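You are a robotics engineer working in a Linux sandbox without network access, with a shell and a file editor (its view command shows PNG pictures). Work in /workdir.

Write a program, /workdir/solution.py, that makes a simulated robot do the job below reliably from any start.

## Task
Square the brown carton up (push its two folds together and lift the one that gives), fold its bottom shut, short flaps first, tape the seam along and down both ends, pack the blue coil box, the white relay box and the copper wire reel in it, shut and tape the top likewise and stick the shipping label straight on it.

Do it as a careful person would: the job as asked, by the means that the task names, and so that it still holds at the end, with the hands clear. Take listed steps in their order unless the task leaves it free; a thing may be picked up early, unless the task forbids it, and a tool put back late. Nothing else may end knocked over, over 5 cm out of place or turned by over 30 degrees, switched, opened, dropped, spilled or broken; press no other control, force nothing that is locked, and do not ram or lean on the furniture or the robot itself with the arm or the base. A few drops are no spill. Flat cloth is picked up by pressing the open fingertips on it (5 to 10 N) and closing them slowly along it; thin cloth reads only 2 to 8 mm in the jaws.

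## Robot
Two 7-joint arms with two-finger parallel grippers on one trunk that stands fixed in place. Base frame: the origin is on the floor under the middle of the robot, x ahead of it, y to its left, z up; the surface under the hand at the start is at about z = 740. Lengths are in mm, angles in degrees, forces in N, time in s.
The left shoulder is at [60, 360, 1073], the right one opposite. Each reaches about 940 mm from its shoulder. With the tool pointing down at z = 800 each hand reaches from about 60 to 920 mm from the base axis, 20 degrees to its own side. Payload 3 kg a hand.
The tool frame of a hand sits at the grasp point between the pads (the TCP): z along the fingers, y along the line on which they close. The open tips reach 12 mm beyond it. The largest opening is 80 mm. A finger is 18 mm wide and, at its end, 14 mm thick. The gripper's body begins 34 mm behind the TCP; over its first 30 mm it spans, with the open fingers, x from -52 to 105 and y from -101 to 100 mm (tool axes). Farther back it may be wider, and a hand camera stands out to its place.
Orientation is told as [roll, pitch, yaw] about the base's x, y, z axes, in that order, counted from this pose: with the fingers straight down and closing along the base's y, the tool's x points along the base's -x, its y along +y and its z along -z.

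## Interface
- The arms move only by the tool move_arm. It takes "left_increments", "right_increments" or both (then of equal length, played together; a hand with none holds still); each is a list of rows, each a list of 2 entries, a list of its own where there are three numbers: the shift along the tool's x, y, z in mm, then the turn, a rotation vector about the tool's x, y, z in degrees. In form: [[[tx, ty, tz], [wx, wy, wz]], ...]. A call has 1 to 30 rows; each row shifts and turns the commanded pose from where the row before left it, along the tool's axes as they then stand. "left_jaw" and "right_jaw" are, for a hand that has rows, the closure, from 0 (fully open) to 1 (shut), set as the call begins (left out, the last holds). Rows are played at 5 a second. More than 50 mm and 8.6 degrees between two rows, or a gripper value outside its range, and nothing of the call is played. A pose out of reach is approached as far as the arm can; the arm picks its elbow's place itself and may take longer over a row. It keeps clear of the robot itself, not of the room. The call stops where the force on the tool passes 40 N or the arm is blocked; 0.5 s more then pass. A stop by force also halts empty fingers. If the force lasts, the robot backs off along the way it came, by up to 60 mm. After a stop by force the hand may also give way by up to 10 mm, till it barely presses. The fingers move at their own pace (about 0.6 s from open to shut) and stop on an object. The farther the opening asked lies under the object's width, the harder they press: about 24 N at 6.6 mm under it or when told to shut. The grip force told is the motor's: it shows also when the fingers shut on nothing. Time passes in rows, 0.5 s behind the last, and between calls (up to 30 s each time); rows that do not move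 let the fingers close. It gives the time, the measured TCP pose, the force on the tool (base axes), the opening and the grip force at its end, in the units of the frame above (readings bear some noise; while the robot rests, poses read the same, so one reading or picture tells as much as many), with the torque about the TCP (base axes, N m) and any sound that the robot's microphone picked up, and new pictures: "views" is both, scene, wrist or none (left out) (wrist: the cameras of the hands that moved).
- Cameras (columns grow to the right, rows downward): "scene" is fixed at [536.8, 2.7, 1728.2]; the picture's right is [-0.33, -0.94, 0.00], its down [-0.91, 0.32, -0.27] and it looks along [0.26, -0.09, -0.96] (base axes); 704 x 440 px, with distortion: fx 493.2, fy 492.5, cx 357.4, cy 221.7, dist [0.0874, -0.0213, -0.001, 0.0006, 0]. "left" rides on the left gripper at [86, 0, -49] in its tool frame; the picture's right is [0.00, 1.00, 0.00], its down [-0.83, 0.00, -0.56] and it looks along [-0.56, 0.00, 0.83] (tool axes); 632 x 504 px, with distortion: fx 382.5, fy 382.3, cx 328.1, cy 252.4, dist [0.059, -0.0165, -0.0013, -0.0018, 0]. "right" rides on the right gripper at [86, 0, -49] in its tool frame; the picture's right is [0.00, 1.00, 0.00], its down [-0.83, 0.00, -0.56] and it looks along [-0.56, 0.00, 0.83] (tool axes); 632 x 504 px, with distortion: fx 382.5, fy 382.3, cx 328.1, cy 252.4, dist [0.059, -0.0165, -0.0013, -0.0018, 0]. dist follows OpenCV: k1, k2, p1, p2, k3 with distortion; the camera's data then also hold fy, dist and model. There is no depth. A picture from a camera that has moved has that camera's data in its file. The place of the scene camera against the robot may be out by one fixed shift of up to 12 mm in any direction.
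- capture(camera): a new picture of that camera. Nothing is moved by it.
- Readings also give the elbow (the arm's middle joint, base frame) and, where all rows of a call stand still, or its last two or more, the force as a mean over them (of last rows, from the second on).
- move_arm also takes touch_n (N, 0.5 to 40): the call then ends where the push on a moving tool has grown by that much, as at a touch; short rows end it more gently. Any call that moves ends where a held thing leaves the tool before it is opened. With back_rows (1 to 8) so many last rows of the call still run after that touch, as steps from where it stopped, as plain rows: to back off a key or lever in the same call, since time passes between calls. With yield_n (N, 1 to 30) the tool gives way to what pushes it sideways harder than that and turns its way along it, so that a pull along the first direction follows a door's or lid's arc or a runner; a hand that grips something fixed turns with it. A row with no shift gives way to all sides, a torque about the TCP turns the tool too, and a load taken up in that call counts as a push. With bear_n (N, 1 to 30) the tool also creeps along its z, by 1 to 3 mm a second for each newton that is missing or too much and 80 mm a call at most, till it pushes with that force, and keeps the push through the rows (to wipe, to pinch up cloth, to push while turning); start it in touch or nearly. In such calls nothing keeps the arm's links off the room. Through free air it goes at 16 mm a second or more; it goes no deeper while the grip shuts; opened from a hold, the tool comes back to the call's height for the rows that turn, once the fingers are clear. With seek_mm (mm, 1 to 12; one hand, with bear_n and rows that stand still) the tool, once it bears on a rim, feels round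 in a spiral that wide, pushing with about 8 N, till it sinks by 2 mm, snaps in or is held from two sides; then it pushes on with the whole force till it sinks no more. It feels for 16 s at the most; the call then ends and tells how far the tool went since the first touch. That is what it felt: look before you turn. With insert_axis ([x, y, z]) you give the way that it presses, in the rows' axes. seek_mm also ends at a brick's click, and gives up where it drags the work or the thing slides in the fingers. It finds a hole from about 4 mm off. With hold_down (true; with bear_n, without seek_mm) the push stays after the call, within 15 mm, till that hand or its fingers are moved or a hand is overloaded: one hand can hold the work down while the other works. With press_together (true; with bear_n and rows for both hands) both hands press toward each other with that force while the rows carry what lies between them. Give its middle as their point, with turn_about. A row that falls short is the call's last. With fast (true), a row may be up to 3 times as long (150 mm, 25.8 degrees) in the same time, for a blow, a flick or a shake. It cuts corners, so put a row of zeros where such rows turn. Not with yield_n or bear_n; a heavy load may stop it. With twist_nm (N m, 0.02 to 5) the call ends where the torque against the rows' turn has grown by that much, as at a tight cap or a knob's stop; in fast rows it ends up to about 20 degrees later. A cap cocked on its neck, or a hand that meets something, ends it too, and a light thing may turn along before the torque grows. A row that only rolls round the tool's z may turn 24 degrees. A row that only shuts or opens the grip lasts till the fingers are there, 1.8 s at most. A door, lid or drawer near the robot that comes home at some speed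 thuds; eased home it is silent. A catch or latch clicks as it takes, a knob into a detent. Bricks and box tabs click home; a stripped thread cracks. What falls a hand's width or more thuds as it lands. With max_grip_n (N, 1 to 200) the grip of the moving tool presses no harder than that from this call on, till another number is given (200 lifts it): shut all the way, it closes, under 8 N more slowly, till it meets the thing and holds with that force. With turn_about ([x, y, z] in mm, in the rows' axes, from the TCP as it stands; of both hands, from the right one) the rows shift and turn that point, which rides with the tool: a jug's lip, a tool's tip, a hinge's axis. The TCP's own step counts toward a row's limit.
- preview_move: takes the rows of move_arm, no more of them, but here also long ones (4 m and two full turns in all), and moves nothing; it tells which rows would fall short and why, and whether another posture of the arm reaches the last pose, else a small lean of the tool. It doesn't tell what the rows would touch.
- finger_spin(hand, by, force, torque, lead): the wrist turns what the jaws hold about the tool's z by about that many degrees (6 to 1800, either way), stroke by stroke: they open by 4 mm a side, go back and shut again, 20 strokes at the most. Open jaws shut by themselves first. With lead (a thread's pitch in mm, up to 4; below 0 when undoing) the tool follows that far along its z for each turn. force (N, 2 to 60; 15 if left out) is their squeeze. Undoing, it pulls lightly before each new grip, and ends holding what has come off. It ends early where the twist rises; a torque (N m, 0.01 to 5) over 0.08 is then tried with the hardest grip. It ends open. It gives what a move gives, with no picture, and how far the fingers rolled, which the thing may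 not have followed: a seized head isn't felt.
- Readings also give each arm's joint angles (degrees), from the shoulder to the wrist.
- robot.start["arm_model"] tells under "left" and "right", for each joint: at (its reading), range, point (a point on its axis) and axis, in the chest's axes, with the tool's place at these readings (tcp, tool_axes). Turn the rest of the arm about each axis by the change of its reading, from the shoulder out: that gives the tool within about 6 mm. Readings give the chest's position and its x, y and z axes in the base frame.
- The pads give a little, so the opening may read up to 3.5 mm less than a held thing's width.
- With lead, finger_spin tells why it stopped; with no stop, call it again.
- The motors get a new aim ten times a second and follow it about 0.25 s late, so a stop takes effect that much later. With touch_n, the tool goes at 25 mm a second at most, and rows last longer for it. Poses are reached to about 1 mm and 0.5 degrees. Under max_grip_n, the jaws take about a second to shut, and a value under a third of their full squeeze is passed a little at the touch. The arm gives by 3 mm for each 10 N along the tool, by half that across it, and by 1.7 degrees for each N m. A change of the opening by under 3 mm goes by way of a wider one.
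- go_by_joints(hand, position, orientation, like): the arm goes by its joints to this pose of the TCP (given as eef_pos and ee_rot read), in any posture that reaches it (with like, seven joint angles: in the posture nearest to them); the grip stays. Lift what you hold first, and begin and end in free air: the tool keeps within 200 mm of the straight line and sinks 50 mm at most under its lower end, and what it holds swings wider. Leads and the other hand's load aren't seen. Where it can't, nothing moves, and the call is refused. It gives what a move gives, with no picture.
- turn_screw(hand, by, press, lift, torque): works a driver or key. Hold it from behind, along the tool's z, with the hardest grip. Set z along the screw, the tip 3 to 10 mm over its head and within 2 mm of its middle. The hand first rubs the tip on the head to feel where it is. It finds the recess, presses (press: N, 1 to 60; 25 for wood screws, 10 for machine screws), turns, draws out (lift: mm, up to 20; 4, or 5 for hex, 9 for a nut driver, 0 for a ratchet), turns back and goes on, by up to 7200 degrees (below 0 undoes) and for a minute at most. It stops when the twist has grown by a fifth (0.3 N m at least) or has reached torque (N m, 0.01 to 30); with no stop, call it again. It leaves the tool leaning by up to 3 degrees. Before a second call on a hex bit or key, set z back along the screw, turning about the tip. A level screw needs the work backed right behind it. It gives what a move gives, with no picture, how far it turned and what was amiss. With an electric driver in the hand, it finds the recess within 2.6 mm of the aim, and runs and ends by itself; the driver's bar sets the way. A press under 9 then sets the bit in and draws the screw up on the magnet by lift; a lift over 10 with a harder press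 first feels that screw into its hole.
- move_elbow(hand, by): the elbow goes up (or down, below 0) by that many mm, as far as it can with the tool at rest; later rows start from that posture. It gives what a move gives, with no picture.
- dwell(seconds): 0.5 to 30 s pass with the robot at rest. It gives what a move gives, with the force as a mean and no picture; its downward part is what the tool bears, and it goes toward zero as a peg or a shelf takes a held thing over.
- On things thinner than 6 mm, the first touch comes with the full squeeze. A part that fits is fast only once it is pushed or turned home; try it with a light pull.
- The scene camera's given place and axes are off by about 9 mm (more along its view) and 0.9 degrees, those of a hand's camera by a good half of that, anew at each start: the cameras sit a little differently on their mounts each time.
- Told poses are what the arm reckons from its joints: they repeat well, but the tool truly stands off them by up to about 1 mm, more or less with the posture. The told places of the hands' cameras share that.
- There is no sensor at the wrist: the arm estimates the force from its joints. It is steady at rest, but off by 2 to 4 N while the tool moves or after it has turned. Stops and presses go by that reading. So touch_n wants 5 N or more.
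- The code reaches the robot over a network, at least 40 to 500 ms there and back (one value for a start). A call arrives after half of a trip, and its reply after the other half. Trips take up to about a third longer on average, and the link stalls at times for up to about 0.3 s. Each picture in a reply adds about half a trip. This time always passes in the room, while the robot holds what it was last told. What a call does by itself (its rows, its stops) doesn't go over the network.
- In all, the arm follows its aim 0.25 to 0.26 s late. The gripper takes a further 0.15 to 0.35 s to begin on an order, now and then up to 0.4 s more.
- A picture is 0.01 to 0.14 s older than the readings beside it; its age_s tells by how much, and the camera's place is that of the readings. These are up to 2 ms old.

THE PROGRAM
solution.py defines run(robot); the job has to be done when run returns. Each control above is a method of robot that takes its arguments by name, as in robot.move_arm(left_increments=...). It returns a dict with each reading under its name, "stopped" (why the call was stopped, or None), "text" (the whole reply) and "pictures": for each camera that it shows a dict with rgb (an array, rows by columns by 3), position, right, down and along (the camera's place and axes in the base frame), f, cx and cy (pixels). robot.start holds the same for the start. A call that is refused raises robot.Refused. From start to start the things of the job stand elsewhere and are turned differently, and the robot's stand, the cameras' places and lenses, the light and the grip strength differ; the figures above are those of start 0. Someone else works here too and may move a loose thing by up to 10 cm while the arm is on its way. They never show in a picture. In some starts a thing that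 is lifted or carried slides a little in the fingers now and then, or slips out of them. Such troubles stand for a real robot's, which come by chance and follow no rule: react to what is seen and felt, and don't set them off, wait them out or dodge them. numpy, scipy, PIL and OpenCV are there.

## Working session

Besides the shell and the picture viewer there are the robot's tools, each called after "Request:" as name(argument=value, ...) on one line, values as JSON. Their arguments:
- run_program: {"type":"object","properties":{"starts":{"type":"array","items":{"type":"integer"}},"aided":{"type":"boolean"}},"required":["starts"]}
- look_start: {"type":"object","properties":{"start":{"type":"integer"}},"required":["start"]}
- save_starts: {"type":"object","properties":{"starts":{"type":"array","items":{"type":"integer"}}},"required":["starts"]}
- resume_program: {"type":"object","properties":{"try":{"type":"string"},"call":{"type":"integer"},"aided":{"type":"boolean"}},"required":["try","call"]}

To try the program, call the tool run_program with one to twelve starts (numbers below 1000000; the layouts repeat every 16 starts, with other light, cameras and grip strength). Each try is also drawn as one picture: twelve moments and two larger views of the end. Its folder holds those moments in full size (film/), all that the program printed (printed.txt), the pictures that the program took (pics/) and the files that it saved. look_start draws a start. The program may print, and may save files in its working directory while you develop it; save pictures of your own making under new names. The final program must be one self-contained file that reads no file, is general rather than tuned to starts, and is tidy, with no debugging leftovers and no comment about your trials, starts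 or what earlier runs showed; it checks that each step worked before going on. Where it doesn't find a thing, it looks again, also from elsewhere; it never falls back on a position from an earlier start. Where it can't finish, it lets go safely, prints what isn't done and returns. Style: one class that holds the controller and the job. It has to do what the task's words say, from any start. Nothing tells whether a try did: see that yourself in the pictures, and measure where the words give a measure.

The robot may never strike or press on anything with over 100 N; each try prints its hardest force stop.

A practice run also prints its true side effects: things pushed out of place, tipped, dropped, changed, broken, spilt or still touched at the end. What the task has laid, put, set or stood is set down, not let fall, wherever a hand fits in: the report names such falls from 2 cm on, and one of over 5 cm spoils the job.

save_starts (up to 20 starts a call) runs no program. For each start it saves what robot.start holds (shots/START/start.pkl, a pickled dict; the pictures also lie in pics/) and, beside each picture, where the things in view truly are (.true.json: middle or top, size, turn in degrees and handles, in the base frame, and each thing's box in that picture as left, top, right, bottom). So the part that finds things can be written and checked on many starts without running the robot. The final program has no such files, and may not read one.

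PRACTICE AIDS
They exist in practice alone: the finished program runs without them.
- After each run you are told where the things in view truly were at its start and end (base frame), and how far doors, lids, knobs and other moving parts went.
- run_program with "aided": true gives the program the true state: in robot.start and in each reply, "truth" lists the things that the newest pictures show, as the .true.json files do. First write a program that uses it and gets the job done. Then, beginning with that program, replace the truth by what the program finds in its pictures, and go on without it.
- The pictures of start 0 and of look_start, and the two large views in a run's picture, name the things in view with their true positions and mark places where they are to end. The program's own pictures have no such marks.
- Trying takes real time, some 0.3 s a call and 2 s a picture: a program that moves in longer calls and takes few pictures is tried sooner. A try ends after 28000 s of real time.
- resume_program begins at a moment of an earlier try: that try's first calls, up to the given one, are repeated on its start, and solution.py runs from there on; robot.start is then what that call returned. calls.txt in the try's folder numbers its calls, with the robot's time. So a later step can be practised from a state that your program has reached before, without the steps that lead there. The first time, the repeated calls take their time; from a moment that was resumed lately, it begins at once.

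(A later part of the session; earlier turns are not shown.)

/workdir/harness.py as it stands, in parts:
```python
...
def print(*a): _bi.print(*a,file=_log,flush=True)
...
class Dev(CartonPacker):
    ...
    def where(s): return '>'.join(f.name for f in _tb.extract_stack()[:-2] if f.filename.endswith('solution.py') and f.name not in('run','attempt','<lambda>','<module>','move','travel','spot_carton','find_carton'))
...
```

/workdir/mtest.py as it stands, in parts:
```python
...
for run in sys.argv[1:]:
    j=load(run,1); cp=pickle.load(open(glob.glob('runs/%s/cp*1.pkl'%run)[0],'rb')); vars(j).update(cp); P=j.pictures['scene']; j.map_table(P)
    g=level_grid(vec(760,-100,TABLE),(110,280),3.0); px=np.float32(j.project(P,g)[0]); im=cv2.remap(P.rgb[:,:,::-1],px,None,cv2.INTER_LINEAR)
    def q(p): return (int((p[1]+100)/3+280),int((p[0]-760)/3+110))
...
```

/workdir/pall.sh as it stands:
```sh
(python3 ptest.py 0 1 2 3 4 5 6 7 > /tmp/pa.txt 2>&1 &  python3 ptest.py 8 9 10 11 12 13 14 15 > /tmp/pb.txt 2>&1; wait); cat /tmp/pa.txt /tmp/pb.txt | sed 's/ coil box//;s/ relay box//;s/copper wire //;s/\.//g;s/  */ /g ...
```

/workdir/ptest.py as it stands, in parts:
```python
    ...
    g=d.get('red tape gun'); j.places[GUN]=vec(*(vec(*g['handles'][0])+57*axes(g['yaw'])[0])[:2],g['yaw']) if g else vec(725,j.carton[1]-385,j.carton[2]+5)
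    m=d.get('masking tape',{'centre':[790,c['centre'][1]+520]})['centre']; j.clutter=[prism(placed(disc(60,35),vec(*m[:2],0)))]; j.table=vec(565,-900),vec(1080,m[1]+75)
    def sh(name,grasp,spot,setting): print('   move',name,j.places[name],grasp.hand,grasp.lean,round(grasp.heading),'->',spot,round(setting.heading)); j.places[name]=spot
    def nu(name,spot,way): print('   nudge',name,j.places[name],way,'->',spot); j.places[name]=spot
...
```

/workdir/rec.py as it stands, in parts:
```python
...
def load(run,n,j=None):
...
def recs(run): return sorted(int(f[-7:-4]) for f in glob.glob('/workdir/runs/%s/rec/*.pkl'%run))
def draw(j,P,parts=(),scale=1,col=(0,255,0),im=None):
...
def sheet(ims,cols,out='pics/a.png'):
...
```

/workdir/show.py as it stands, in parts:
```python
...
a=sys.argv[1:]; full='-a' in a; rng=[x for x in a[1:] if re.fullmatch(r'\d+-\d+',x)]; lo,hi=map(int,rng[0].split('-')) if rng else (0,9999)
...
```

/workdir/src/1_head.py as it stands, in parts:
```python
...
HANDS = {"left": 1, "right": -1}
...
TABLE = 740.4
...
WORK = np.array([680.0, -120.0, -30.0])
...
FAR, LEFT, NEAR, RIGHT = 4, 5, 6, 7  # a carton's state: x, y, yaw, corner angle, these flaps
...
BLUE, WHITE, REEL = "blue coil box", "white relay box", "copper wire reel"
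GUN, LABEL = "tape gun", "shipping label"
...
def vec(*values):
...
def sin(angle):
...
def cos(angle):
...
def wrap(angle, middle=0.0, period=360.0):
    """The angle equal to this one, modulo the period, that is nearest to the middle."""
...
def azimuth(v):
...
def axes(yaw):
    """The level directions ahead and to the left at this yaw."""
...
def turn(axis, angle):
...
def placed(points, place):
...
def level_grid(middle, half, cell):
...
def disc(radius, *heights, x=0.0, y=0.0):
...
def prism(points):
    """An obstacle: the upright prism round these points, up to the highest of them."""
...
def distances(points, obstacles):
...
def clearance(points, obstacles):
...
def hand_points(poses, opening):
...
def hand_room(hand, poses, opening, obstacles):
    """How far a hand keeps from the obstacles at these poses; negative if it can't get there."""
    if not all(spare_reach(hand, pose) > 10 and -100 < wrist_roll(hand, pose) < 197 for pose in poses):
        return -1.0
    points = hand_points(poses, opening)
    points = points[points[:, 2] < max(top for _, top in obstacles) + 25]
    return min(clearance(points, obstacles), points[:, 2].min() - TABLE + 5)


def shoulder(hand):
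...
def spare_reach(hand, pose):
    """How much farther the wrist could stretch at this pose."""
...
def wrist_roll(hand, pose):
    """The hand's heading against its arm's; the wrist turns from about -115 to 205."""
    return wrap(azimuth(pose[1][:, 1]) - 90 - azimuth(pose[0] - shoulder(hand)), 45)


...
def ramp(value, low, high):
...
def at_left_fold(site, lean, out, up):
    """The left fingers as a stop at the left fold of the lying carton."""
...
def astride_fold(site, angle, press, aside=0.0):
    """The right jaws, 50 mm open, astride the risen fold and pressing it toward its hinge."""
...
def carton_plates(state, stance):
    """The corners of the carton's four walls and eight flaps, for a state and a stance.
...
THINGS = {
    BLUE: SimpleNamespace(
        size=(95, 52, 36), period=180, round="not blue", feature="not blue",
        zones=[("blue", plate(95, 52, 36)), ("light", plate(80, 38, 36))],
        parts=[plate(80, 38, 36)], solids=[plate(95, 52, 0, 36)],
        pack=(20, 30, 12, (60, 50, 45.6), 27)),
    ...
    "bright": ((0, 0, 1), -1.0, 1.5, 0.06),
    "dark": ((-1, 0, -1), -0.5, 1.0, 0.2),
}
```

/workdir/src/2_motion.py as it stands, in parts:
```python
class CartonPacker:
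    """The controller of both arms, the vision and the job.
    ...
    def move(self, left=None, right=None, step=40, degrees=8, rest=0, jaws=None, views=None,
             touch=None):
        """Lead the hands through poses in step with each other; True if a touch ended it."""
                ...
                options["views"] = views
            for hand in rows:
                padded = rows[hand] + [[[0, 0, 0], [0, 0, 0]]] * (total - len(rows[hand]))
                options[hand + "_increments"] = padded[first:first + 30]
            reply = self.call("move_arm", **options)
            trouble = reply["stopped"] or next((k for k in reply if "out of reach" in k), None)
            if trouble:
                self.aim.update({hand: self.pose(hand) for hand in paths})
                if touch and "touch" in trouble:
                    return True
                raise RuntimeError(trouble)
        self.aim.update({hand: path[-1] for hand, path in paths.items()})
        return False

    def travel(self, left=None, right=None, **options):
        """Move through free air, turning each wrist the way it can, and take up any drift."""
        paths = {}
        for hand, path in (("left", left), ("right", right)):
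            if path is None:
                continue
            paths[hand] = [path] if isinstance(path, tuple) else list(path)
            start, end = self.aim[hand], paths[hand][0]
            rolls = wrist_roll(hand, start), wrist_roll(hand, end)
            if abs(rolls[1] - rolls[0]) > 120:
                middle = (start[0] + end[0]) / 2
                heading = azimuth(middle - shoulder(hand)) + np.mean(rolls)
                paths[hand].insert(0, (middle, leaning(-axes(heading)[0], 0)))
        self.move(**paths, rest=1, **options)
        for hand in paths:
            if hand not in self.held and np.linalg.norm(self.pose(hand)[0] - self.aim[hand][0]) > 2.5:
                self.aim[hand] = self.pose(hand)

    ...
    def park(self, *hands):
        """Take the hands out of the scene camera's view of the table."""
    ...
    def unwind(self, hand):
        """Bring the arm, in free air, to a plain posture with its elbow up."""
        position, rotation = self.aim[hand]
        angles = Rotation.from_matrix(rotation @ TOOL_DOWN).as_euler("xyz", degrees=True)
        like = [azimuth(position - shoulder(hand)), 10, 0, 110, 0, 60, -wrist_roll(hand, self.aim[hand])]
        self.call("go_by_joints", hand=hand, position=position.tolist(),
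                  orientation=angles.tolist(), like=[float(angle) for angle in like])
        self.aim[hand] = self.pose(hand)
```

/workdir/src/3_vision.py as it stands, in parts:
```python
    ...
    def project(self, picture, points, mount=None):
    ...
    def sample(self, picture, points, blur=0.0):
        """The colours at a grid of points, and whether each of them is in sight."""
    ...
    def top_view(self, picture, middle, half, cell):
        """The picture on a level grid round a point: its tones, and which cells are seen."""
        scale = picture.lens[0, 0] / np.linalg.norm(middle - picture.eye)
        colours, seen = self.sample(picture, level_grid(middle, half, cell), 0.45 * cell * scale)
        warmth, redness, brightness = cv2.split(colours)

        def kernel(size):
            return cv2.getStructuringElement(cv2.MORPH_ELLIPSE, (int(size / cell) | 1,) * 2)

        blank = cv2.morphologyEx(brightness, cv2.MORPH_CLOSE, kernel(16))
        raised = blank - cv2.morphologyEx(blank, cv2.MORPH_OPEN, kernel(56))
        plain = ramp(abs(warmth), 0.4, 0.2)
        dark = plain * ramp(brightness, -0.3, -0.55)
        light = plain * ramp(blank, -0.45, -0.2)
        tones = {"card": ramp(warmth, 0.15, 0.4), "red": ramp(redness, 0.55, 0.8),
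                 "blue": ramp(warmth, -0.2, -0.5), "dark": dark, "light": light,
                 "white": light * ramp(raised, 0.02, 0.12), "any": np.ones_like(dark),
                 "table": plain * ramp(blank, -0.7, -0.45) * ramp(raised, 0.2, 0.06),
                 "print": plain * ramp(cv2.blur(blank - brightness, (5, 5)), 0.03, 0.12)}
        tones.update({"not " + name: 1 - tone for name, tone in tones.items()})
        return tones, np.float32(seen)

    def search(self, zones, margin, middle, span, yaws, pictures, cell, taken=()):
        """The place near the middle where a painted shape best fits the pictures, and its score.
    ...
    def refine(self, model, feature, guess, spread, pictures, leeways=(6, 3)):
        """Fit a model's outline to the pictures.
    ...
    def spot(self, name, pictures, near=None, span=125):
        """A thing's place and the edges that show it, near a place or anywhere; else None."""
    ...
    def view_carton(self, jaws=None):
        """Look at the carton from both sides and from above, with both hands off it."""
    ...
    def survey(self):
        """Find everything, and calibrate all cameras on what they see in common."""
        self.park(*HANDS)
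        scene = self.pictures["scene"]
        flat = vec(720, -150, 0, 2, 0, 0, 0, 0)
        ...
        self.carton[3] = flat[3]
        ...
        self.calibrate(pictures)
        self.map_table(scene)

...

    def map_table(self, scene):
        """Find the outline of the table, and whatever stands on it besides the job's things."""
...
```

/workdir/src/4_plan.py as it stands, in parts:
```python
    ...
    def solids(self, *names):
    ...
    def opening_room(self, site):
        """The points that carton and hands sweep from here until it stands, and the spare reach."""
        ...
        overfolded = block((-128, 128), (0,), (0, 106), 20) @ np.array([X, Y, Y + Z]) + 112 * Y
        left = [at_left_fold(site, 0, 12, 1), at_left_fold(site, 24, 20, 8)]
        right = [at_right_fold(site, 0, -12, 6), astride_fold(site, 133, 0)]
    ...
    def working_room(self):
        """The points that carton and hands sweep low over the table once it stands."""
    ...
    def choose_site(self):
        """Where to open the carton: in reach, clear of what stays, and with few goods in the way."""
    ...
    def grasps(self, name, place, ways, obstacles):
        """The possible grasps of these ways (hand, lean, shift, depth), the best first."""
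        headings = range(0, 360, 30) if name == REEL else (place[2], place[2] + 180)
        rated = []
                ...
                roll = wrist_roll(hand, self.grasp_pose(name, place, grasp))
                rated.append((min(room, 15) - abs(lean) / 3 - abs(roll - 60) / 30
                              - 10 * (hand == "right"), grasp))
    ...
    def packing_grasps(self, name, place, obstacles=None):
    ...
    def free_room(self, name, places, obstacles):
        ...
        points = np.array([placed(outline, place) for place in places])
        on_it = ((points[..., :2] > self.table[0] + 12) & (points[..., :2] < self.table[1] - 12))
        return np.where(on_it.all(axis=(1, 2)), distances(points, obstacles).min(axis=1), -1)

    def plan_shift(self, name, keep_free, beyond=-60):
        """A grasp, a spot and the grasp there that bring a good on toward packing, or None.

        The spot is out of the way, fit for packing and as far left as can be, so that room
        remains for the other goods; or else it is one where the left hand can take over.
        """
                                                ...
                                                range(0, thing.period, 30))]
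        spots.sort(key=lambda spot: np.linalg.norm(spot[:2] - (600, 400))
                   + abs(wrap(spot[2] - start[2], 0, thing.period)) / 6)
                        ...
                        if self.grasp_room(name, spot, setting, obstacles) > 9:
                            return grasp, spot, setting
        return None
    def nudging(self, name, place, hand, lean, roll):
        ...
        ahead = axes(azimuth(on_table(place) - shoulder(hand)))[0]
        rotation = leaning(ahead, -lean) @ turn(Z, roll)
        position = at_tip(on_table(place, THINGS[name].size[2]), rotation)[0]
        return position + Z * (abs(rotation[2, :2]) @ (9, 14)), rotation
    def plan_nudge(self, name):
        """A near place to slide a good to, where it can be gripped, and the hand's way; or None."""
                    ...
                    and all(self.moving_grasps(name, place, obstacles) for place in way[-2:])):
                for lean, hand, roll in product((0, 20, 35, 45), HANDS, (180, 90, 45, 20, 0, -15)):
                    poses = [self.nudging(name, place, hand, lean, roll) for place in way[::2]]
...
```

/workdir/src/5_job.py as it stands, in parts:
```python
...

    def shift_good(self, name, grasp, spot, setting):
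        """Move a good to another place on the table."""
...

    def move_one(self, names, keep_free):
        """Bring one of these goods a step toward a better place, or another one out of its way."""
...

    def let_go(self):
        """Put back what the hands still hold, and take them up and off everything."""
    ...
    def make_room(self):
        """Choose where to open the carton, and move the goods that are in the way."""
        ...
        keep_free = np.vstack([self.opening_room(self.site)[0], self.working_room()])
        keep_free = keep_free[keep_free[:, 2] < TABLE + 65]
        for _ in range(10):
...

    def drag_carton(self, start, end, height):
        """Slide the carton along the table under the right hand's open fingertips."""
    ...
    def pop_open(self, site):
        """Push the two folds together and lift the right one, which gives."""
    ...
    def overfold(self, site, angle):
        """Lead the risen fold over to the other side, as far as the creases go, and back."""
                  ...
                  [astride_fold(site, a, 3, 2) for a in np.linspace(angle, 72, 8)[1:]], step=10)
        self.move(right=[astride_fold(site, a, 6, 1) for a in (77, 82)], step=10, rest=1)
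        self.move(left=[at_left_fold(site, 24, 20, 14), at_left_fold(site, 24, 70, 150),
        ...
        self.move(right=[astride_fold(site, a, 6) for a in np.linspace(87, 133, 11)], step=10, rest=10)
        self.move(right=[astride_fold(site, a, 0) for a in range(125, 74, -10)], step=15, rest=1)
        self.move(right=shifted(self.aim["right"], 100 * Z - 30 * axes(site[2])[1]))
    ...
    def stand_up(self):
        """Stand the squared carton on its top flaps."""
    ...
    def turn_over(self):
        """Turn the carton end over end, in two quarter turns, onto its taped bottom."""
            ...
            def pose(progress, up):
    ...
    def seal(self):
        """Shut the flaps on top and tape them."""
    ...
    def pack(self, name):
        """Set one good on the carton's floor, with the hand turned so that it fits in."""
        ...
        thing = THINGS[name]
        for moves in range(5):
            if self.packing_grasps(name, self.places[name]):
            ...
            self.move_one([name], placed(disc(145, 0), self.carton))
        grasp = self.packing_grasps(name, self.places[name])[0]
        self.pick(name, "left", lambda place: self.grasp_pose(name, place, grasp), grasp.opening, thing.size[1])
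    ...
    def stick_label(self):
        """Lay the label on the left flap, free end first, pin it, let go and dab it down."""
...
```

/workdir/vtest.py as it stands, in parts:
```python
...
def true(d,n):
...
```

View /workdir/pics/a.png

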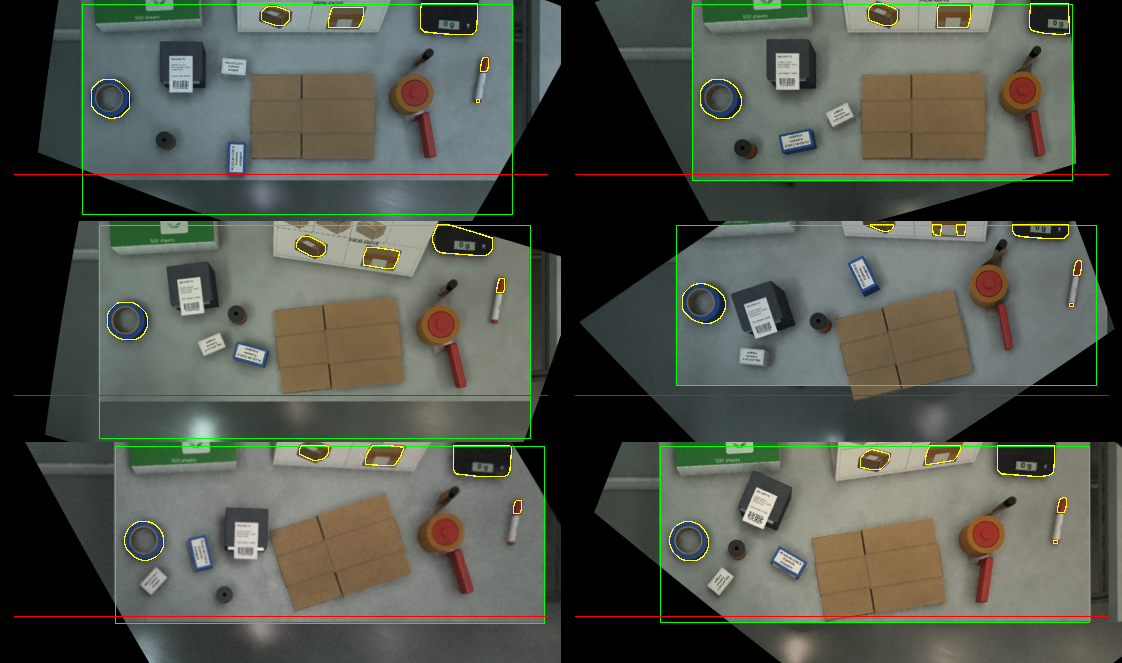

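```bash
cd /workdir
python3 - <<'E'
p='/workdir/src/3_vision.py'; s=open(p).read()
i=s.index('    def map_table')
s=s[:i]+'''    def map_table(self, pictures):
        """Find the table's near and left edges, and what stands on it besides the job's things."""
        grid = level_grid(vec(740, -100, TABLE), (70, 190), 4.0)
        samples = [self.sample(picture, grid) for picture in pictures]
        brightness = np.array([np.where(seen, colours[..., 2], np.nan) for colours, seen in samples])

        def edge(strips):
            step = ramp(strips[..., 2:] - strips[..., :-2], 0.05, 0.2)
            return (np.nansum(step, axis=(0, 1)) / (np.isfinite(step).sum(axis=(0, 1)) + 40)).argmax() + 1

        near = edge(brightness[:, :55, 80:290].transpose(0, 2, 1))
        left = -1 - edge(brightness[:, near:, :260:-1])
        self.table = grid[near, 0, :2], grid[-1, left, :2]
        scene, (colours, seen) = pictures[0], samples[0]
        known = np.zeros_like(scene.seen)
        for part in (*carton_plates(self.carton, "lying"),
                     *(placed(solid, self.places[name]) for name in THINGS for solid in THINGS[name].solids)):
            cv2.fillConvexPoly(known, cv2.convexHull(np.int32(self.project(scene, part)[0])), 1)
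        known = cv2.remap(known, np.float32(self.project(scene, grid)[0]), None, cv2.INTER_NEAREST)
        odd = (seen & (cv2.dilate(known, np.ones((7, 7))) == 0)
               & ((abs(colours[..., 0]) > 0.35) | (colours[..., 2] < -0.75)))
        count, regions = cv2.connectedComponents(
            cv2.morphologyEx(np.uint8(odd[near + 2:, :left - 1]), cv2.MORPH_OPEN, np.ones((3, 3))))
        self.clutter = [prism(grid[near + 2:, :left - 1][regions == k] + 35 * Z) for k in range(1, count)]

'''
s=s.replace("self.map_table(scene)","self.map_table(pictures)")
open(p,'w').write(s)
p='/workdir/src/1_head.py'; s=open(p).read()
s=s.replace('''    """The hand's heading against its arm's; the wrist turns from about -115 to 205."""
    return wrap(azimuth(pose[1][:, 1]) - 90 - azimuth(pose[0] - shoulder(hand)), 45)''','''    """About the angle of the last joint, which turns from -209 to 119; the arms mirror each other."""
    return wrap(HANDS[hand] * (azimuth(pose[1][:, 1]) - 90 - azimuth(pose[0] - shoulder(hand))), -45)''')
s=s.replace("-100 < wrist_roll(hand, pose) < 197","-195 < wrist_roll(hand, pose) < 104")
open(p,'w').write(s)
p='/workdir/src/2_motion.py'; s=open(p).read()
s=s.replace('if touch and "touch" in trouble:','if touch and "as was asked" in trouble:')
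s=s.replace("+ np.mean(rolls)","+ HANDS[hand] * np.mean(rolls)")
s=s.replace("like = [azimuth(position - shoulder(hand)), 10, 0, 110, 0, 60, -wrist_roll(hand, self.aim[hand])]","like = [-HANDS[hand] * azimuth(position - shoulder(hand)), 10, 0, 110, 0, 60,\n                wrist_roll(hand, self.aim[hand])]")
open(p,'w').write(s)
p='/workdir/src/4_plan.py'; s=open(p).read()
s=s.replace("abs(roll - 60) / 30","abs(roll + 45) / 30")
s=s.replace("turn(Z, roll)\n","turn(Z, -HANDS[hand] * roll)\n").replace("(180, 90, 45, 20, 0, -15)","(180, 90, 45, 20, 0, 240)")
s=s.replace("self.table[0] + 12","self.table[0] + 18").replace("self.table[1] - 12","self.table[1] - 18")
open(p,'w').write(s)
p='/workdir/src/5_job.py'; s=open(p).read()
i=s.index("        self.move(right=[astride_fold(site, a, 6, 1) for a in (77, 82)]"); k=s.index("        self.move(right=[astride_fold(site, a, 0) for a in range(125")
s=s[:i]+'''        upright = range(76, 97, 5)
        self.move([at_left_fold(site, 24, max(2.5, 21 - 74 * cos(a) / sin(a)), 7.6) for a in upright],
                  [astride_fold(site, a, 8, 1) for a in upright], step=10, rest=1)
        self.move(left=[at_left_fold(site, 24, 45, 20), at_left_fold(site, 24, 85, 150),
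                        at_left_fold(site, 0, 220, 250)])
        self.move(right=[astride_fold(site, a, 7) for a in np.linspace(100, 133, 8)], step=10, rest=10)
'''+s[k:]
open(p,'w').write(s)
p='/workdir/mtest.py'; s=open(p).read()
s=s.replace("j.map_table(P)","j.map_table([P]+[p for n in recs(run)[:(4 if run>'050' else 9)][-3:] for p in load(run,n,j).pictures.values()])").replace("(110,280)","(110,280)")
open(p,'w').write(s)
p='/workdir/ptest.py'; s=open(p).read()
s=s.replace("j.table=vec(565,-900),vec(1080,m[1]+75)","j.table=vec(m[0]-240,-900),vec(1080,m[1]+90)")
open(p,'w').write(s)
E
sed -i 's/left = \[at_left_fold(site, 0, 12, 1), at_left_fold(site, 24, 20, 8)\]/left = [at_left_fold(site, 0, 12, 1), at_left_fold(site, 24, 20, 8), at_left_fold(site, 24, 45, 12)]/' src/4_plan.py
python3 mtest.py 050_start{0,4,8,13} 049_start{6,9}; python3 - <<'E'
import sys; sys.path.insert(0,'/workdir')
from rec import *
j=load('050_start8',15); P=j.pictures['right']; th=THINGS[REEL]
z=lambda place:[(t,[placed(a,place)]) for t,a in th.zones]
sc,pl=j.search(z,th.round,vec(610,330),40,[0],[P],3.0); print(sc,pl)
print(j.refine(lambda p:[placed(th.parts[0],p)],'dark',pl,vec(10,10,.01),[P],(4,2))[:2])
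cv2.imwrite('pics/a.png',draw(j,P,[placed(th.parts[0],pl)]))
E
bash pall.sh
```

```text
050_start0 (array([ 548., -860.]), array([1020.,  500.]))
050_start4 (array([ 548., -860.]), array([1020.,  348.]))
050_start8 (array([ 548., -860.]), array([1020.,  448.]))
050_start13 (array([ 600., -860.]), array([1020.,  396.]))
049_start6 (array([ 552., -860.]), array([1020.,  396.]))
049_start9 (array([ 548., -860.]), array([1020.,  448.]))
0.41141483187675476 [592. 348.   0.]
(array([592.2, 348.5,   0. ]), np.float64(0.025974025974025976))
 move blue [613 32 -2] left 0 -2 -> [600 390 90] 270
 move reel [ 665 240 -168] left 0 300 -> [690 325 0] 300
 move reel [690 325 0] left 0 0 -> [675 395 0] 0
 move blue [600 390 90] left -35 270 -> [615 330 120] 300
 move blue [615 330 120] left -35 300 -> [600 370 90] 270
 FAIL there is no room to move the white
0 [ 740 -120 0] site [ 640 -120 0] room 21 spare 40 work 53 [1, 0, 5] 15s
 no pack white [879 40 -95] label [843 185 0] table y 4950
 move white [628 133 42] left 0 222 -> [600 390 90] 270
 move reel [811 -6 145] left -15 180 -> [600 285 0] 180
 move blue [679 -17 115] left 0 295 -> [705 255 120] 300
1 [ 726 -207 1] site [ 640 -180 16] room 29 spare 40 work 50 [1, 1, 10] 09s
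 move reel [776 140 91] left 0 300 -> [600 300 0] 300
 move white [676 163 -44] left -15 -44 -> [660 233 60] 240
 move white [660 233 60] left 0 240 -> [675 273 30] 210
 move blue [677 31 150] left 0 330 -> [675 165 30] 30
2 [ 723 -187 2] site [ 680 -200 8] room 14 spare 40 work 25 [1, 1, 10] 19s
 move white [ 611 3 -130] left 0 -130 -> [615 345 0] 180
 move blue [718 -38 -81] left 0 -81 -> [735 165 0] 0
3 [ 740 -220 0] site [ 680 -160 8] room 14 spare 40 work 30 [1, 2, 8] 10s
 move blue [662 25 101] left 0 281 -> [630 300 0] 0
 move white [ 737 -101 116] right -30 296 -> [735 135 0] 180
 move white [735 135 0] left -15 180 -> [735 150 120] 300
4 [ 740 -270 0] site [ 680 -200 8] room 12 spare 40 work 20 [2, 1, 4] 17s
 move reel [ 701 53 -165] left 0 300 -> [690 135 0] 300
 move white [641 225 54] left 0 234 -> [615 295 0] 180
 move blue [ 705 -53 -149] left -15 -149 -> [630 210 30] 210
5 [ 799 -300 -5] site [ 660 -220 8] room 23 spare 40 work 10 [1, 2, 1] 13s
 move reel [630 69 102] left 0 300 -> [600 210 0] 300
 nudge blue [ 752 138 -167] ('left', 0, 180) -> [ 745 177 -167]
6 [ 735 -206 18] site [ 640 -200 16] room 0 spare 40 work -30 [2, 1, 9] 08s
 move blue [750 56 56] left 0 56 -> [600 375 90] 90
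 move white [638 22 57] left 0 237 -> [615 255 60] 240
7 [ 755 -190 -1] site [ 680 -160 8] room 26 spare 40 work 43 [1, 2, 3] 10s
 move reel [805 26 61] left -15 210 -> [600 390 0] 210
 move blue [688 -14 74] left -15 254 -> [630 300 30] 210
 nudge white [717 99 113] ('left', 0, 180) -> [677 99 113]
 move white [677 99 113] left 0 293 -> [690 225 120] 300
8 [ 708 -200 6] site [ 640 -180 0] room 22 spare 40 work 44 [2, 1, 10] 13s
 move blue [ 724 60 -120] left 0 60 -> [600 375 90] 90
9 [ 694 -136 9] site [ 680 -100 8] room 21 spare 40 work 44 [2, 1, 3] 07s
 move blue [664 168 -26] left -15 -26 -> [810 255 60] 60
10 [712 -24 9] site [640 0 16] room 15 spare 40 work 34 [1, 1, 7] 09s
 move blue [650 156 42] left 0 222 -> [735 270 0] 0
11 [669 -51 13] site [640 -20 0] room 21 spare 40 work 44 [2, 2, 8] 08s
 move blue [ 676 106 -125] left 0 -125 -> [645 375 90] 270
 nudge white [779 104 92] ('left', 0, 180) -> [718 155 92]
 move white [718 155 92] left 0 272 -> [645 255 90] 270
12 [ 740 -111 -7] site [ 640 -100 0] room 20 spare 40 work 46 [1, 2, 1] 10s
 move reel [780 -46 -55] left -30 210 -> [645 345 0] 210
 nudge white [679 150 85] ('left', 0, 180) -> [699 185 85]
 move white [699 185 85] left -35 85 -> [660 255 30] 210
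 nudge blue [ 918 -172 26] ('right', 45, 20) -> [ 925 -133 26]
 move blue [ 925 -133 26] right -35 206 -> [675 15 150] 150
 move white [660 255 30] left -15 210 -> [705 280 60] 240
 move white [705 280 60] left 0 240 -> [720 335 120] 300
 move blue [675 15 150] left -35 150 -> [675 225 0] 180
13 [ 699 -214 13] site [ 640 -160 8] room 7 spare 40 work 18 [2, 1, 10] 21s
 move blue [ 715 79 -171] left 0 9 -> [645 390 90] 90
 nudge reel [904 272 87] ('left', 35, 180) -> [942 286 87]
 move reel [942 286 87] left -35 180 -> [795 285 0] 240
14 [ 723 -142 7] site [ 680 -100 8] room 27 spare 40 work 45 [1, 2, 5] 09s
 move blue [ 698 84 -157] left 0 23 -> [630 390 0] 0
 move white [665 -39 10] left 0 10 -> [615 285 0] 0
15 [ 678 -210 3] site [ 680 -180 8] room 7 spare 40 work 27 [2, 2, 5] 09s
```

View /workdir/pics/a.png

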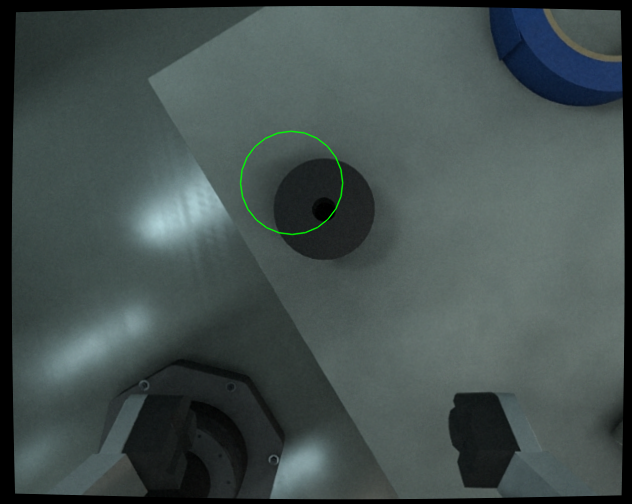

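```bash
cd /workdir; python3 - <<'E'
p='/workdir/src/3_vision.py'; s=open(p).read()
s=s.replace('''        warmth, redness, brightness = cv2.split(colours)

''','''        warmth, redness, brightness = cv2.split(colours)
        plain = ramp(abs(warmth), 0.4, 0.2)
        brightness -= np.clip(np.percentile(np.append(brightness[seen & (plain > 0.9)], 0), 62), -0.6, 0.3)

''').replace('''        plain = ramp(abs(warmth), 0.4, 0.2)
        dark =''','''        dark =''')
open(p,'w').write(s)
p='/workdir/src/1_head.py'; s=open(p).read()
s=s.replace("-195 < wrist_roll(hand, pose) < 104","-202 < wrist_roll(hand, pose) < 111").replace('"dark": ((-1, 0, -1), -0.5, 1.0, 0.2)','"dark": ((-1, 0, -1), -0.5, 1.4, 0.2)')
open(p,'w').write(s)
p='/workdir/src/4_plan.py'; s=open(p).read()
s=s.replace("range(0, 360, 30) if name == REEL","range(0, 360, 15) if name == REEL").replace("(180, 90, 45, 20, 0, 240)","(180, 90, 270, 45, 20, 0)")
s=s.replace("def plan_shift(self, name, keep_free, beyond=-60):","def plan_shift(self, name, keep_free, anchor, beyond=-60):").replace("spot[:2] - (600, 400)","spot[:2] - anchor")
s=s.replace('''fit for packing and as far left as can be, so that room
        remains for the other goods; or else it is one where the left hand can take over.''','''fit for packing and as near to the anchor as can be;
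        or else it is one where the left hand can take over.''')
s=s.replace("return grasp, spot, setting","return spot, grasp, setting").replace("A grasp, a spot and the grasp there that bring","A spot, and the grasps here and there, that bring")
s+='''    def plan_move(self, names, keep_free, anchor):
        """The next move for one of these goods, or for another one in their way; or None."""
        names = sorted(names, key=lambda name: -self.places[name][1])
        for name in names:
            if plan := self.plan_shift(name, keep_free, anchor):
                return self.shift_good, name, *plan
        for name in names:
            if plan := self.plan_nudge(name):
                return self.nudge_good, name, *plan
        for name in (name for name in GOODS if name in self.places and name not in names):
            if plan := self.plan_shift(name, keep_free, anchor, self.places[name][1] + 25):
                return self.shift_good, name, *plan
        return None

    def plan_moves(self, goods, keep_free):
        """The shortest sequence found that leaves these goods out of the way and fit for packing."""
        real, best = self.places, None
        for anchor in ((660, 270), (600, 400), (780, 220), (600, 200), (700, 400)):
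            self.places, moves = dict(real), []
            while len(moves) < (8 if best is None else len(best)):
                names = [name for name in goods if clearance(keep_free, self.solids(name)) < 12
                         or not self.packing_grasps(name, self.places[name])]
                move = names and self.plan_move(names, keep_free, anchor)
                if not move:
                    best = best if names else moves
                    break
                moves.append(move)
                self.places[move[1]] = move[2]
            if best is not None and len(best) < 3:
                break
        self.places = real
        if best is None:
            raise RuntimeError("there is no room to arrange the goods")
        return best

'''
open(p,'w').write(s)
p='/workdir/src/5_job.py'; s=open(p).read()
s=s.replace("def shift_good(self, name, grasp, spot, setting):","def shift_good(self, name, spot, grasp, setting):")
i=s.index('    def move_one'); k=s.index('    def let_go')
s=s[:i]+'''    def arrange(self, goods, keep_free):
        """Move goods about until these are out of the way and stand fit for packing."""
        for _ in range(4):
            moves = self.plan_moves(goods, keep_free)
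            if not moves:
                return
            for action, name, spot, *way in moves:
                action(name, spot, *way)
                if np.linalg.norm(self.places[name][:2] - spot[:2]) > 8:
                    break
        raise RuntimeError("the goods are still in the way")

'''+s[k:]
i=s.index("        keep_free = keep_free[keep_free"); k=s.index("    def drag_carton")
s=s[:i]+'''        self.arrange(GOODS, keep_free[keep_free[:, 2] < TABLE + 65])

'''+s[k:]
i=s.index("        for moves in range(5):"); k=s.index("        grasp = self.packing_grasps")
s=s[:i]+"        self.arrange([name], placed(disc(90, 0), self.carton))\n"+s[k:]
open(p,'w').write(s)
p='/workdir/ptest.py'; s=open(p).read()
s=s.replace("def sh(name,grasp,spot,setting)","def sh(name,spot,grasp,setting)")
open(p,'w').write(s)
E
python3 - <<'E'
import sys; sys.path.insert(0,'/workdir')
from rec import *
j=load('050_start8',15); r=j.spot(REEL,[j.pictures['right']],vec(615,330,0),40); print(r.place,r.score,r.share)
E
bash pall.sh; cat vtest.py | head -30
```

```text
[599.3 328.9   0. ] 0.9065428376197815 0.9315068493150684
 move blue [613 32 -2] left -15 178 -> [645 330 30] 30
 nudge white [879 40 -95] ('left', 35, 270) -> [769 40 -95]
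 move white [769 40 -95] left 0 85 -> [735 270 150] 330
0 [ 740 -120 0] site [ 640 -120 0] room 21 spare 40 work 53 [1, 1, 17] 38s
 move white [628 133 42] left 0 222 -> [660 270 30] 210
 move reel [811 -6 145] left -15 180 -> [615 345 0] 180
 move blue [679 -17 115] left 0 295 -> [675 165 30] 30
1 [ 726 -207 1] site [ 640 -180 16] room 29 spare 40 work 50 [1, 1, 21] 29s
 move blue [677 31 150] left -15 330 -> [645 270 30] 30
2 [ 723 -187 2] site [ 680 -200 8] room 14 spare 40 work 25 [2, 1, 2] 08s
 move white [ 611 3 -130] left 0 -130 -> [660 330 60] 240
 move blue [718 -38 -81] left 0 -81 -> [735 165 0] 0
3 [ 740 -220 0] site [ 680 -160 8] room 14 spare 40 work 30 [1, 1, 18] 12s
 move blue [662 25 101] left 0 281 -> [645 285 0] 0
 move white [ 737 -101 116] right -30 296 -> [735 135 0] 180
 move white [735 135 0] left -15 180 -> [735 150 120] 300
4 [ 740 -270 0] site [ 680 -200 8] room 12 spare 40 work 20 [1, 1, 10] 71s
 move reel [ 701 53 -165] left 0 300 -> [705 150 0] 300
 move white [641 225 54] left 0 234 -> [615 295 0] 180
 move blue [ 705 -53 -149] left -15 -149 -> [630 210 30] 210
5 [ 799 -300 -5] site [ 660 -220 8] room 23 spare 40 work 10 [1, 2, 5] 58s
 move reel [630 69 102] left 0 285 -> [600 210 0] 285
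 nudge blue [ 752 138 -167] ('left', 0, 180) -> [ 745 177 -167]
6 [ 735 -206 18] site [ 640 -200 16] room 0 spare 40 work -30 [2, 1, 21] 09s
 move blue [750 56 56] left 0 56 -> [645 270 60] 60
 move white [638 22 57] left 0 237 -> [630 390 30] 210
7 [ 755 -190 -1] site [ 680 -160 8] room 26 spare 40 work 43 [2, 2, 6] 10s
 move reel [805 26 61] left -30 225 -> [660 270 0] 225
 move blue [688 -14 74] left -15 254 -> [645 360 30] 30
 nudge white [717 99 113] ('left', 0, 180) -> [677 99 113]
 move white [677 99 113] left 0 293 -> [630 180 120] 300
8 [ 708 -200 6] site [ 640 -180 0] room 22 spare 40 work 44 [1, 1, 18] 35s
 move blue [ 724 60 -120] left -15 -120 -> [630 360 30] 30
9 [ 694 -136 9] site [ 680 -100 8] room 21 spare 40 work 44 [2, 1, 6] 08s
 move blue [664 168 -26] left 0 -26 -> [810 240 120] 300
10 [712 -24 9] site [640 0 16] room 15 spare 40 work 34 [1, 1, 14] 08s
 move blue [650 156 42] left 0 222 -> [735 270 0] 0
11 [669 -51 13] site [640 -20 0] room 21 spare 40 work 44 [2, 2, 16] 08s
 move blue [ 676 106 -125] left 0 -125 -> [660 270 90] 270
 nudge white [779 104 92] ('left', 0, 180) -> [769 163 92]
 move white [769 163 92] left -30 92 -> [660 390 90] 90
12 [ 740 -111 -7] site [ 640 -100 0] room 20 spare 40 work 46 [1, 2, 1] 27s
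 FAIL there is no room to arrange the goods
13 [ 699 -214 13] site [ 640 -160 8] room 7 spare 40 work 18 [0, 0, 0] 279s
 no pack blue [ 918 -172 26] label [778 100 18] table y 3950
 no pack white [679 150 85] label [778 100 18] table y 3950
 no pack reel [780 -46 -55] label [778 100 18] table y 3950
 move blue [ 715 79 -171] left -15 9 -> [675 375 0] 0
14 [ 723 -142 7] site [ 680 -100 8] room 27 spare 40 work 45 [2, 2, 1] 08s
 move blue [ 698 84 -157] left 0 23 -> [660 300 30] 30
 move white [665 -39 10] left 0 10 -> [765 225 150] 330
15 [ 678 -210 3] site [ 680 -180 8] room 7 spare 40 work 27 [1, 1, 13] 10s
import sys,pickle,json,glob,time,numpy as np,cv2
from types import SimpleNamespace as NS
exec(''.join(open(f'/workdir/src/{n}.py').read() for n in('1_head','2_motion','3_vision')))
np.set_printoptions(precision=1,suppress=True,linewidth=200)
from layouts import T
TN={BLUE:BLUE,WHITE:WHITE,REEL:REEL,GUN:'red tape gun',LABEL:LABEL}
def true(d,n):
    t=d.get(TN[n])
    if not t: return None
    if n==GUN: return vec(*(vec(*t['handles'][0])+57*axes(t['yaw'])[0])[:2],t['yaw'])
    return vec(*t['centre'][:2],t['yaw']+90*(n==LABEL))
if __name__=='__main__':
  for s in map(int,sys.argv[1:]):
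    st=pickle.load(open(f'shots/{s}/start.pkl','rb')); j=CartonPacker(NS(start=st)); t0=time.time()
    p=j.develop('scene',st['pictures']['scene']); d=T[s%16]; o=''
    c=j.spot_carton([p],vec(720,-150,0,2,0,0,0,0),300,45); tc=d.get('brown carton')
    o+='C %.2f %.2f %s'%(c.score,c.share,(c.place[:4]-(vec(*tc['centre'][:2],tc['yaw']+90,0) if tc else 0)).round().astype(int))
    for n in THINGS:
        r=j.spot(n,[p]); tr=true(d,n)
        if r is None: o+=f' |{n[:4]} -'; continue
        e=r.place-(tr if tr is not None else r.place); e[2]=wrap(e[2],0,THINGS[n].period)
        o+=' |%s %.2f %.2f %s'%(n[:4],r.score,r.share,e.round().astype(int))
    print(s,o,'%.1fs'%(time.time()-t0))
```

```bash
cd /workdir; cat > pdraw.py <<'E'
from rec import *
def layout(L):
    d={}
    for s in(L,L+16):
        for f in glob.glob(f'shots/{s}/pics/*.true.json'):
            for t in json.load(open(f))['things']: d[t['name']]=t
    j=CartonPacker(NS(start=pickle.load(open(f'shots/{L}/start.pkl','rb'))))
    for n in(*GOODS,LABEL): j.places[n]=vec(*d[n]['centre'][:2],d[n]['yaw']+90*(n==LABEL))
    c=d['brown carton']; j.carton=vec(*c['centre'][:2],c['yaw']+90,2,0,0,0,0)
    g=d.get('red tape gun'); j.places[GUN]=vec(*(vec(*g['handles'][0])+57*axes(g['yaw'])[0])[:2],g['yaw']) if g else vec(725,j.carton[1]-385,j.carton[2]+5)
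    m=d.get('masking tape',{'centre':[790,c['centre'][1]+520]})['centre']; j.clutter=[prism(placed(disc(62,35),vec(*m[:2],0)))]; j.table=vec(m[0]-240,-900),vec(1080,m[1]+90)
    return j
def pic(j,pts=(),S=.6):
    im=np.full((int(520*S),int(900*S),3),255,np.uint8); q=lambda p:np.int32(np.stack([(500-p[...,1])*S,(1000-p[...,0])*S],-1))
    for P,col in pts:
        for u in q(P): cv2.circle(im,tuple(map(int,u)),1,col)
    for n,col in zip((*GOODS,LABEL,GUN),((255,0,0),(0,160,0),(0,120,255),(0,0,0),(0,0,255))):
        for so in THINGS[n].solids*(n in j.places): cv2.polylines(im,[cv2.convexHull(q(placed(so,j.places[n])))],True,col)
    cv2.polylines(im,[cv2.convexHull(q(carton_plates(j.carton,j.stance).reshape(-1,3)))],True,(0,90,160))
    cv2.polylines(im,[cv2.convexHull(q(carton_plates(vec(*WORK,90,-62,-62,-62,-62),'upright').reshape(-1,3)))],True,(160,90,160))
    cv2.rectangle(im,tuple(map(int,q(j.table[0]))),tuple(map(int,q(j.table[1]))),(0,0,0))
    g=level_grid(vec(760,50,TABLE),(120,220),2.); 
    for u in q(g[abs(distances(g,j.clutter))<1]): im[min(u[1],im.shape[0]-1),u[0]]=0
    return im
if __name__=='__main__':
    ims=[]
    for L in map(int,sys.argv[1:]):
        j=layout(L); j.site=j.choose_site(); a=j.opening_room(j.site)[0]; b=j.working_room()
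        ims.append(pic(j,[(a[a[:,2]<TABLE+65],(180,180,255)),(b[b[:,2]<TABLE+65],(180,220,180))]))
    sheet(ims,2)
E
python3 pdraw.py 13 6 4 5
```

```text
(no output)
```

View /workdir/pics/a.png

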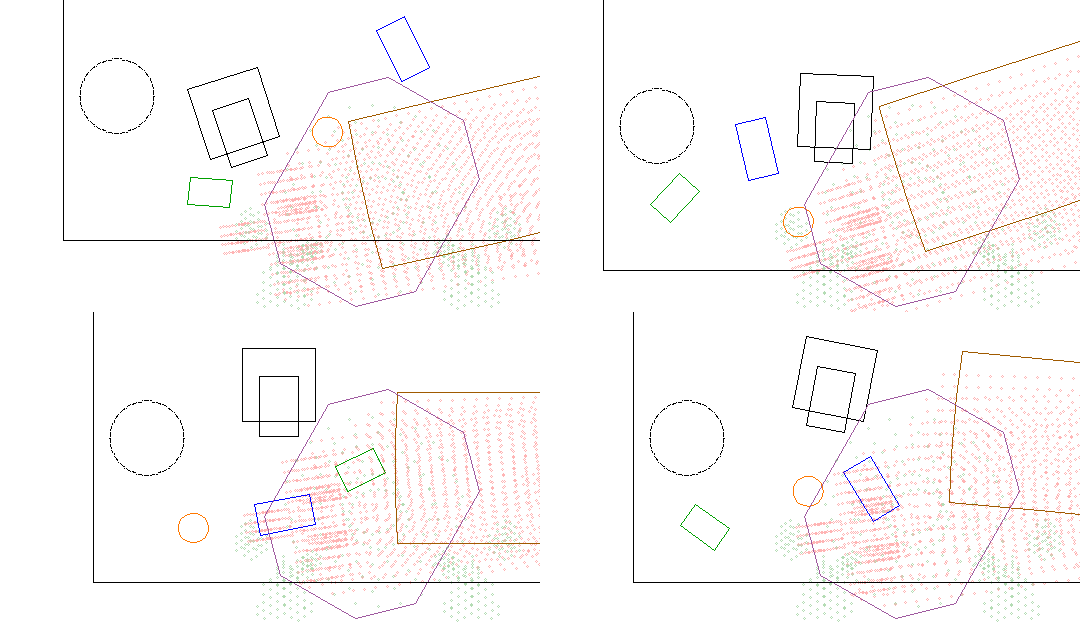

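```bash
cd /workdir; cat kin.py | cut -c1-200 | head -50
```

```text
import numpy as np, pickle
from scipy.spatial.transform import Rotation as Rot
def rodr(a,t):
    K=np.array([[0,-a[2],a[1]],[a[2],0,-a[0]],[-a[1],a[0],0]])
    return np.eye(3)+np.sin(t)*K+(1-np.cos(t))*K@K
def logR(R):
    v=np.array([R[2,1]-R[1,2],R[0,2]-R[2,0],R[1,0]-R[0,1]])/2; s=np.linalg.norm(v); c=(np.trace(R)-1)/2
    if s<1e-6: return v if c>0 else Rot.from_matrix(R).as_rotvec()
    return v/s*np.arctan2(s,c)
class Arm:
    def __init__(s,m,chest=(0,0,1073.)):
        s.at=np.array(m['at']); s.rng=np.array(m['range']); s.pt=np.array(m['point'])+chest
        s.ax=np.array(m['axis']); s.ax/=np.linalg.norm(s.ax,axis=1)[:,None]
        s.tcp=np.array(m['tcp'])+chest; s.R=Rot.from_matrix(np.array(m['tool_axes']).T).as_matrix()
    def fk(s,q):
        R=np.eye(3); t=np.zeros(3); P=[];A=[]
        for i in range(7):
            P.append(R@s.pt[i]+t); A.append(R@s.ax[i])
            r=rodr(s.ax[i],np.radians(q[i]-s.at[i]))
            t=t+R@(s.pt[i]-r@s.pt[i]); R=R@r
        return R@s.tcp+t,R@s.R,np.array(P),np.array(A)
    def ik(s,p,R,q,rest=None,it=60,gain=0.1):
        q=np.array(q,float)
        for k in range(it):
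            pc,Rc,P,A=s.fk(q)
            e=np.r_[(p-pc)/300,logR(R@Rc.T)]
            Jm=np.vstack([np.cross(A,pc-P).T/300,A.T])
            Ji=Jm.T@np.linalg.inv(Jm@Jm.T+1e-3*np.eye(6))
            dq=Ji@e
            if rest is not None and k<it-8:
                mid=s.rng.mean(1); half=(s.rng[:,1]-s.rng[:,0])/2; u=(q-mid)/half
                g=np.radians(rest-q)*np.array([.2,.2,1,.2,.3,.2,.05])-2*u**9
                dq+=(np.eye(7)-Ji@Jm)@g*gain*3
            elif np.linalg.norm(e)<1e-3: break
            m=np.abs(dq).max()
            if m>.3: dq*=.3/m
            q=np.clip(q+np.degrees(dq),s.rng[:,0],s.rng[:,1])
        pc,Rc,P,A=s.fk(q)
        return q,np.linalg.norm(p-pc),np.degrees(np.linalg.norm(logR(R@Rc.T)))
_m=pickle.load(open('/workdir/shots/0/start.pkl','rb'))['arm_model']
ARM={h:Arm(_m[h]) for h in _m}
REST=np.array([10,20,0,100,0,60,0.])
def solve(h,p,R,q=None,show=True):
    a=ARM[h]; best=None
    seeds=[q] if q is not None else [REST+np.array([0,0,0,0,q5,0,q7]) for q7 in(-150,-60,0,80) for q5 in (-60,0,60)]
    for s0 in seeds:
        q1,e,d=a.ik(np.array(p,float),R,s0,REST)
        c=e+d*3+0.002*np.abs(q1-REST)[:6].sum()
        if best is None or c<best[0]: best=(c,q1,e,d)
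    _,q1,e,d=best
```

```bash
cd /workdir; cat > dry.py <<'E'
from pdraw import *
import traceback,collections,rec
from scipy.spatial import cKDTree
class Dry(CartonPacker):
    def pose(s,h): return s.aim[h] if hasattr(s,'aim') else super().pose(h)
    def force(s,h): return vec(0,20*HANDS[h],20)
    def opening(s,h): return s.jaw[h]
    def call(s,c,**k): return {'stopped':None}
    def unwind(s,h): pass
    def look_again(s,n,h): pass
    def find(s,n): pass
    def find_carton(s): return s.carton
    def tape_seen(s): return True
    def grip(s,h,o): s.jaw[h]=o or s.w; return s.jaw[h]
    def pick(s,n,h,p,o,w): s.w=w; super().pick(n,h,p,o,w); s.w=3
    def move(s,left=None,right=None,jaws=None,**k):
        s.jaw.update(jaws or {}); P={h:[p] if isinstance(p,tuple) else list(p) for h,p in(('left',left),('right',right)) if p is not None}
        f=[f for f in traceback.extract_stack() if f.filename=='<string>' and f.name not in('move','travel','rise','grip','roll')][-1]; w='%s:%d'%(f.name,f.lineno)
        for i in range(max(map(len,P.values()))):
            a=dict(s.aim)
            for h in P: s.aim[h]=P[h][min(i,len(P[h])-1)]
            for t in(.25,.5,.75,1):
                now={h:(a[h][0]+(s.aim[h][0]-a[h][0])*t,a[h][1]@Rotation.from_rotvec(Rotation.from_matrix(a[h][1].T@s.aim[h][1]).as_rotvec()*t).as_matrix()) for h in HANDS}
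                pts={h:hand_points([now[h]],round(s.jaw[h])) for h in HANDS}
                for h in P:
                    s.rec(w,h[0]+' reach',spare_reach(h,now[h])); s.rec(w,h[0]+' feeder',clearance(pts[h],s.solids(LABEL)) if LABEL in s.places else 99); s.rec(w,h[0]+' table',pts[h][:,2].min()-TABLE+8)
                    s.rec(w,h[0]+' goods',clearance(pts[h],s.solids(*[g for g in GOODS if g in s.places])+s.clutter)+(50 if f.name in('pick','set_down','pack') else 0))
                    if 'right' not in s.held: s.rec(w,h[0]+' gun',clearance(pts[h],s.solids(GUN))+(50 if f.name in('pick','set_down') else 0))
                s.rec(w,'hands',cKDTree(pts['left']).query(pts['right'])[0].min()-5)
        return False
    def rec(s,w,k,v): s.R[w,k]=min(s.R.get((w,k),999),v)
def dry(L,lim=12):
    j0=layout(L); j=Dry(j0.robot); vars(j).update(vars(j0)); j.R={}; j.jaw={'left':80,'right':80}; j.w=3; j.park(*HANDS); j.make_room()
    j.carton[:3]=j.site; j.view_carton(); j.pop_open(j.site); j.view_carton(); j.overfold(j.site,21); j.carton[3]=80
    j.stand_up(); j.seal(); j.turn_over()
    for n in GOODS: j.pack(n)
    j.seal(); j.stick_label()
    return {k:round(v) for k,v in j.R.items() if v<lim}
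if __name__=='__main__':
    A=collections.defaultdict(dict)
    for a in sys.argv[1:]:
        if '=' in a: exec(a); continue
        try:
            for k,v in dry(int(a)).items(): A[k][a]=v
        except RuntimeError as e: print(a,e)
    for k,v in A.items(): print(*k,*(['%s:%d'%x for x in v.items()] if len(set(v.values()))>1 or len(v)<3 else ['all',*set(v.values())]))
E
python3 dry.py 9 6 5; echo; python3 dry.py 'WORK[1]=-150' 9 | grep reach
```

```text
pop_open:1226 l table all 9
pop_open:1226 r table all 9
pop_open:1227 l table all 9
pop_open:1227 r table all 9
pop_open:1229 l table all 9
pop_open:1231 l table all 9
pop_open:1235 l table all 10
overfold:1243 l table all 8
overfold:1244 l table all 8
overfold:1245 l table all 8
overfold:1248 l table all 8
overfold:1250 l table all 11
splay:1349 l reach all 4
splay:1351 l reach all 1
fold_short_flaps:1375 r reach all 12
shut:1412 hands all 4
shut:1415 hands all 6
shut:1420 hands all 1
shut:1421 hands all -3
shut:1423 hands all 3
roll_tape:1459 hands all 2
roll_tape:1462 hands all -3
take_label:1541 l feeder all 2
stick_label:1561 r reach 9:-1 5:-1
stick_label:1562 hands all 0
stick_label:1563 hands all 7
stick_label:1565 hands all 11
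stick_label:1569 hands all 4
pick:1111 l feeder 6:5
drag:1150 l feeder 6:3
drag:1150 l goods 6:-4
drag:1151 l feeder 6:3
drag:1151 l goods 6:-4
drag:1152 l feeder 6:12
drag:1152 l goods 6:4
pop_open:1226 r gun 6:0
pop_open:1227 r gun 6:0
tumble:1264 l feeder 6:8
tumble:1266 l feeder 6:8
tumble:1269 l feeder 6:11
tumble:1270 l feeder 6:6
tumble:1273 l feeder 6:6
splay:1350 l feeder 6:8
roll_tape:1465 l feeder 6:-8
roll_tape:1475 l feeder 6:7

splay:1349 l reach 9:-10
splay:1350 l reach 9:6
splay:1351 l reach 9:-12
pack:1511 l reach 9:2
pack:1512 l reach 9:0
pack:1515 l reach 9:1
stick_label:1561 r reach 9:6
```

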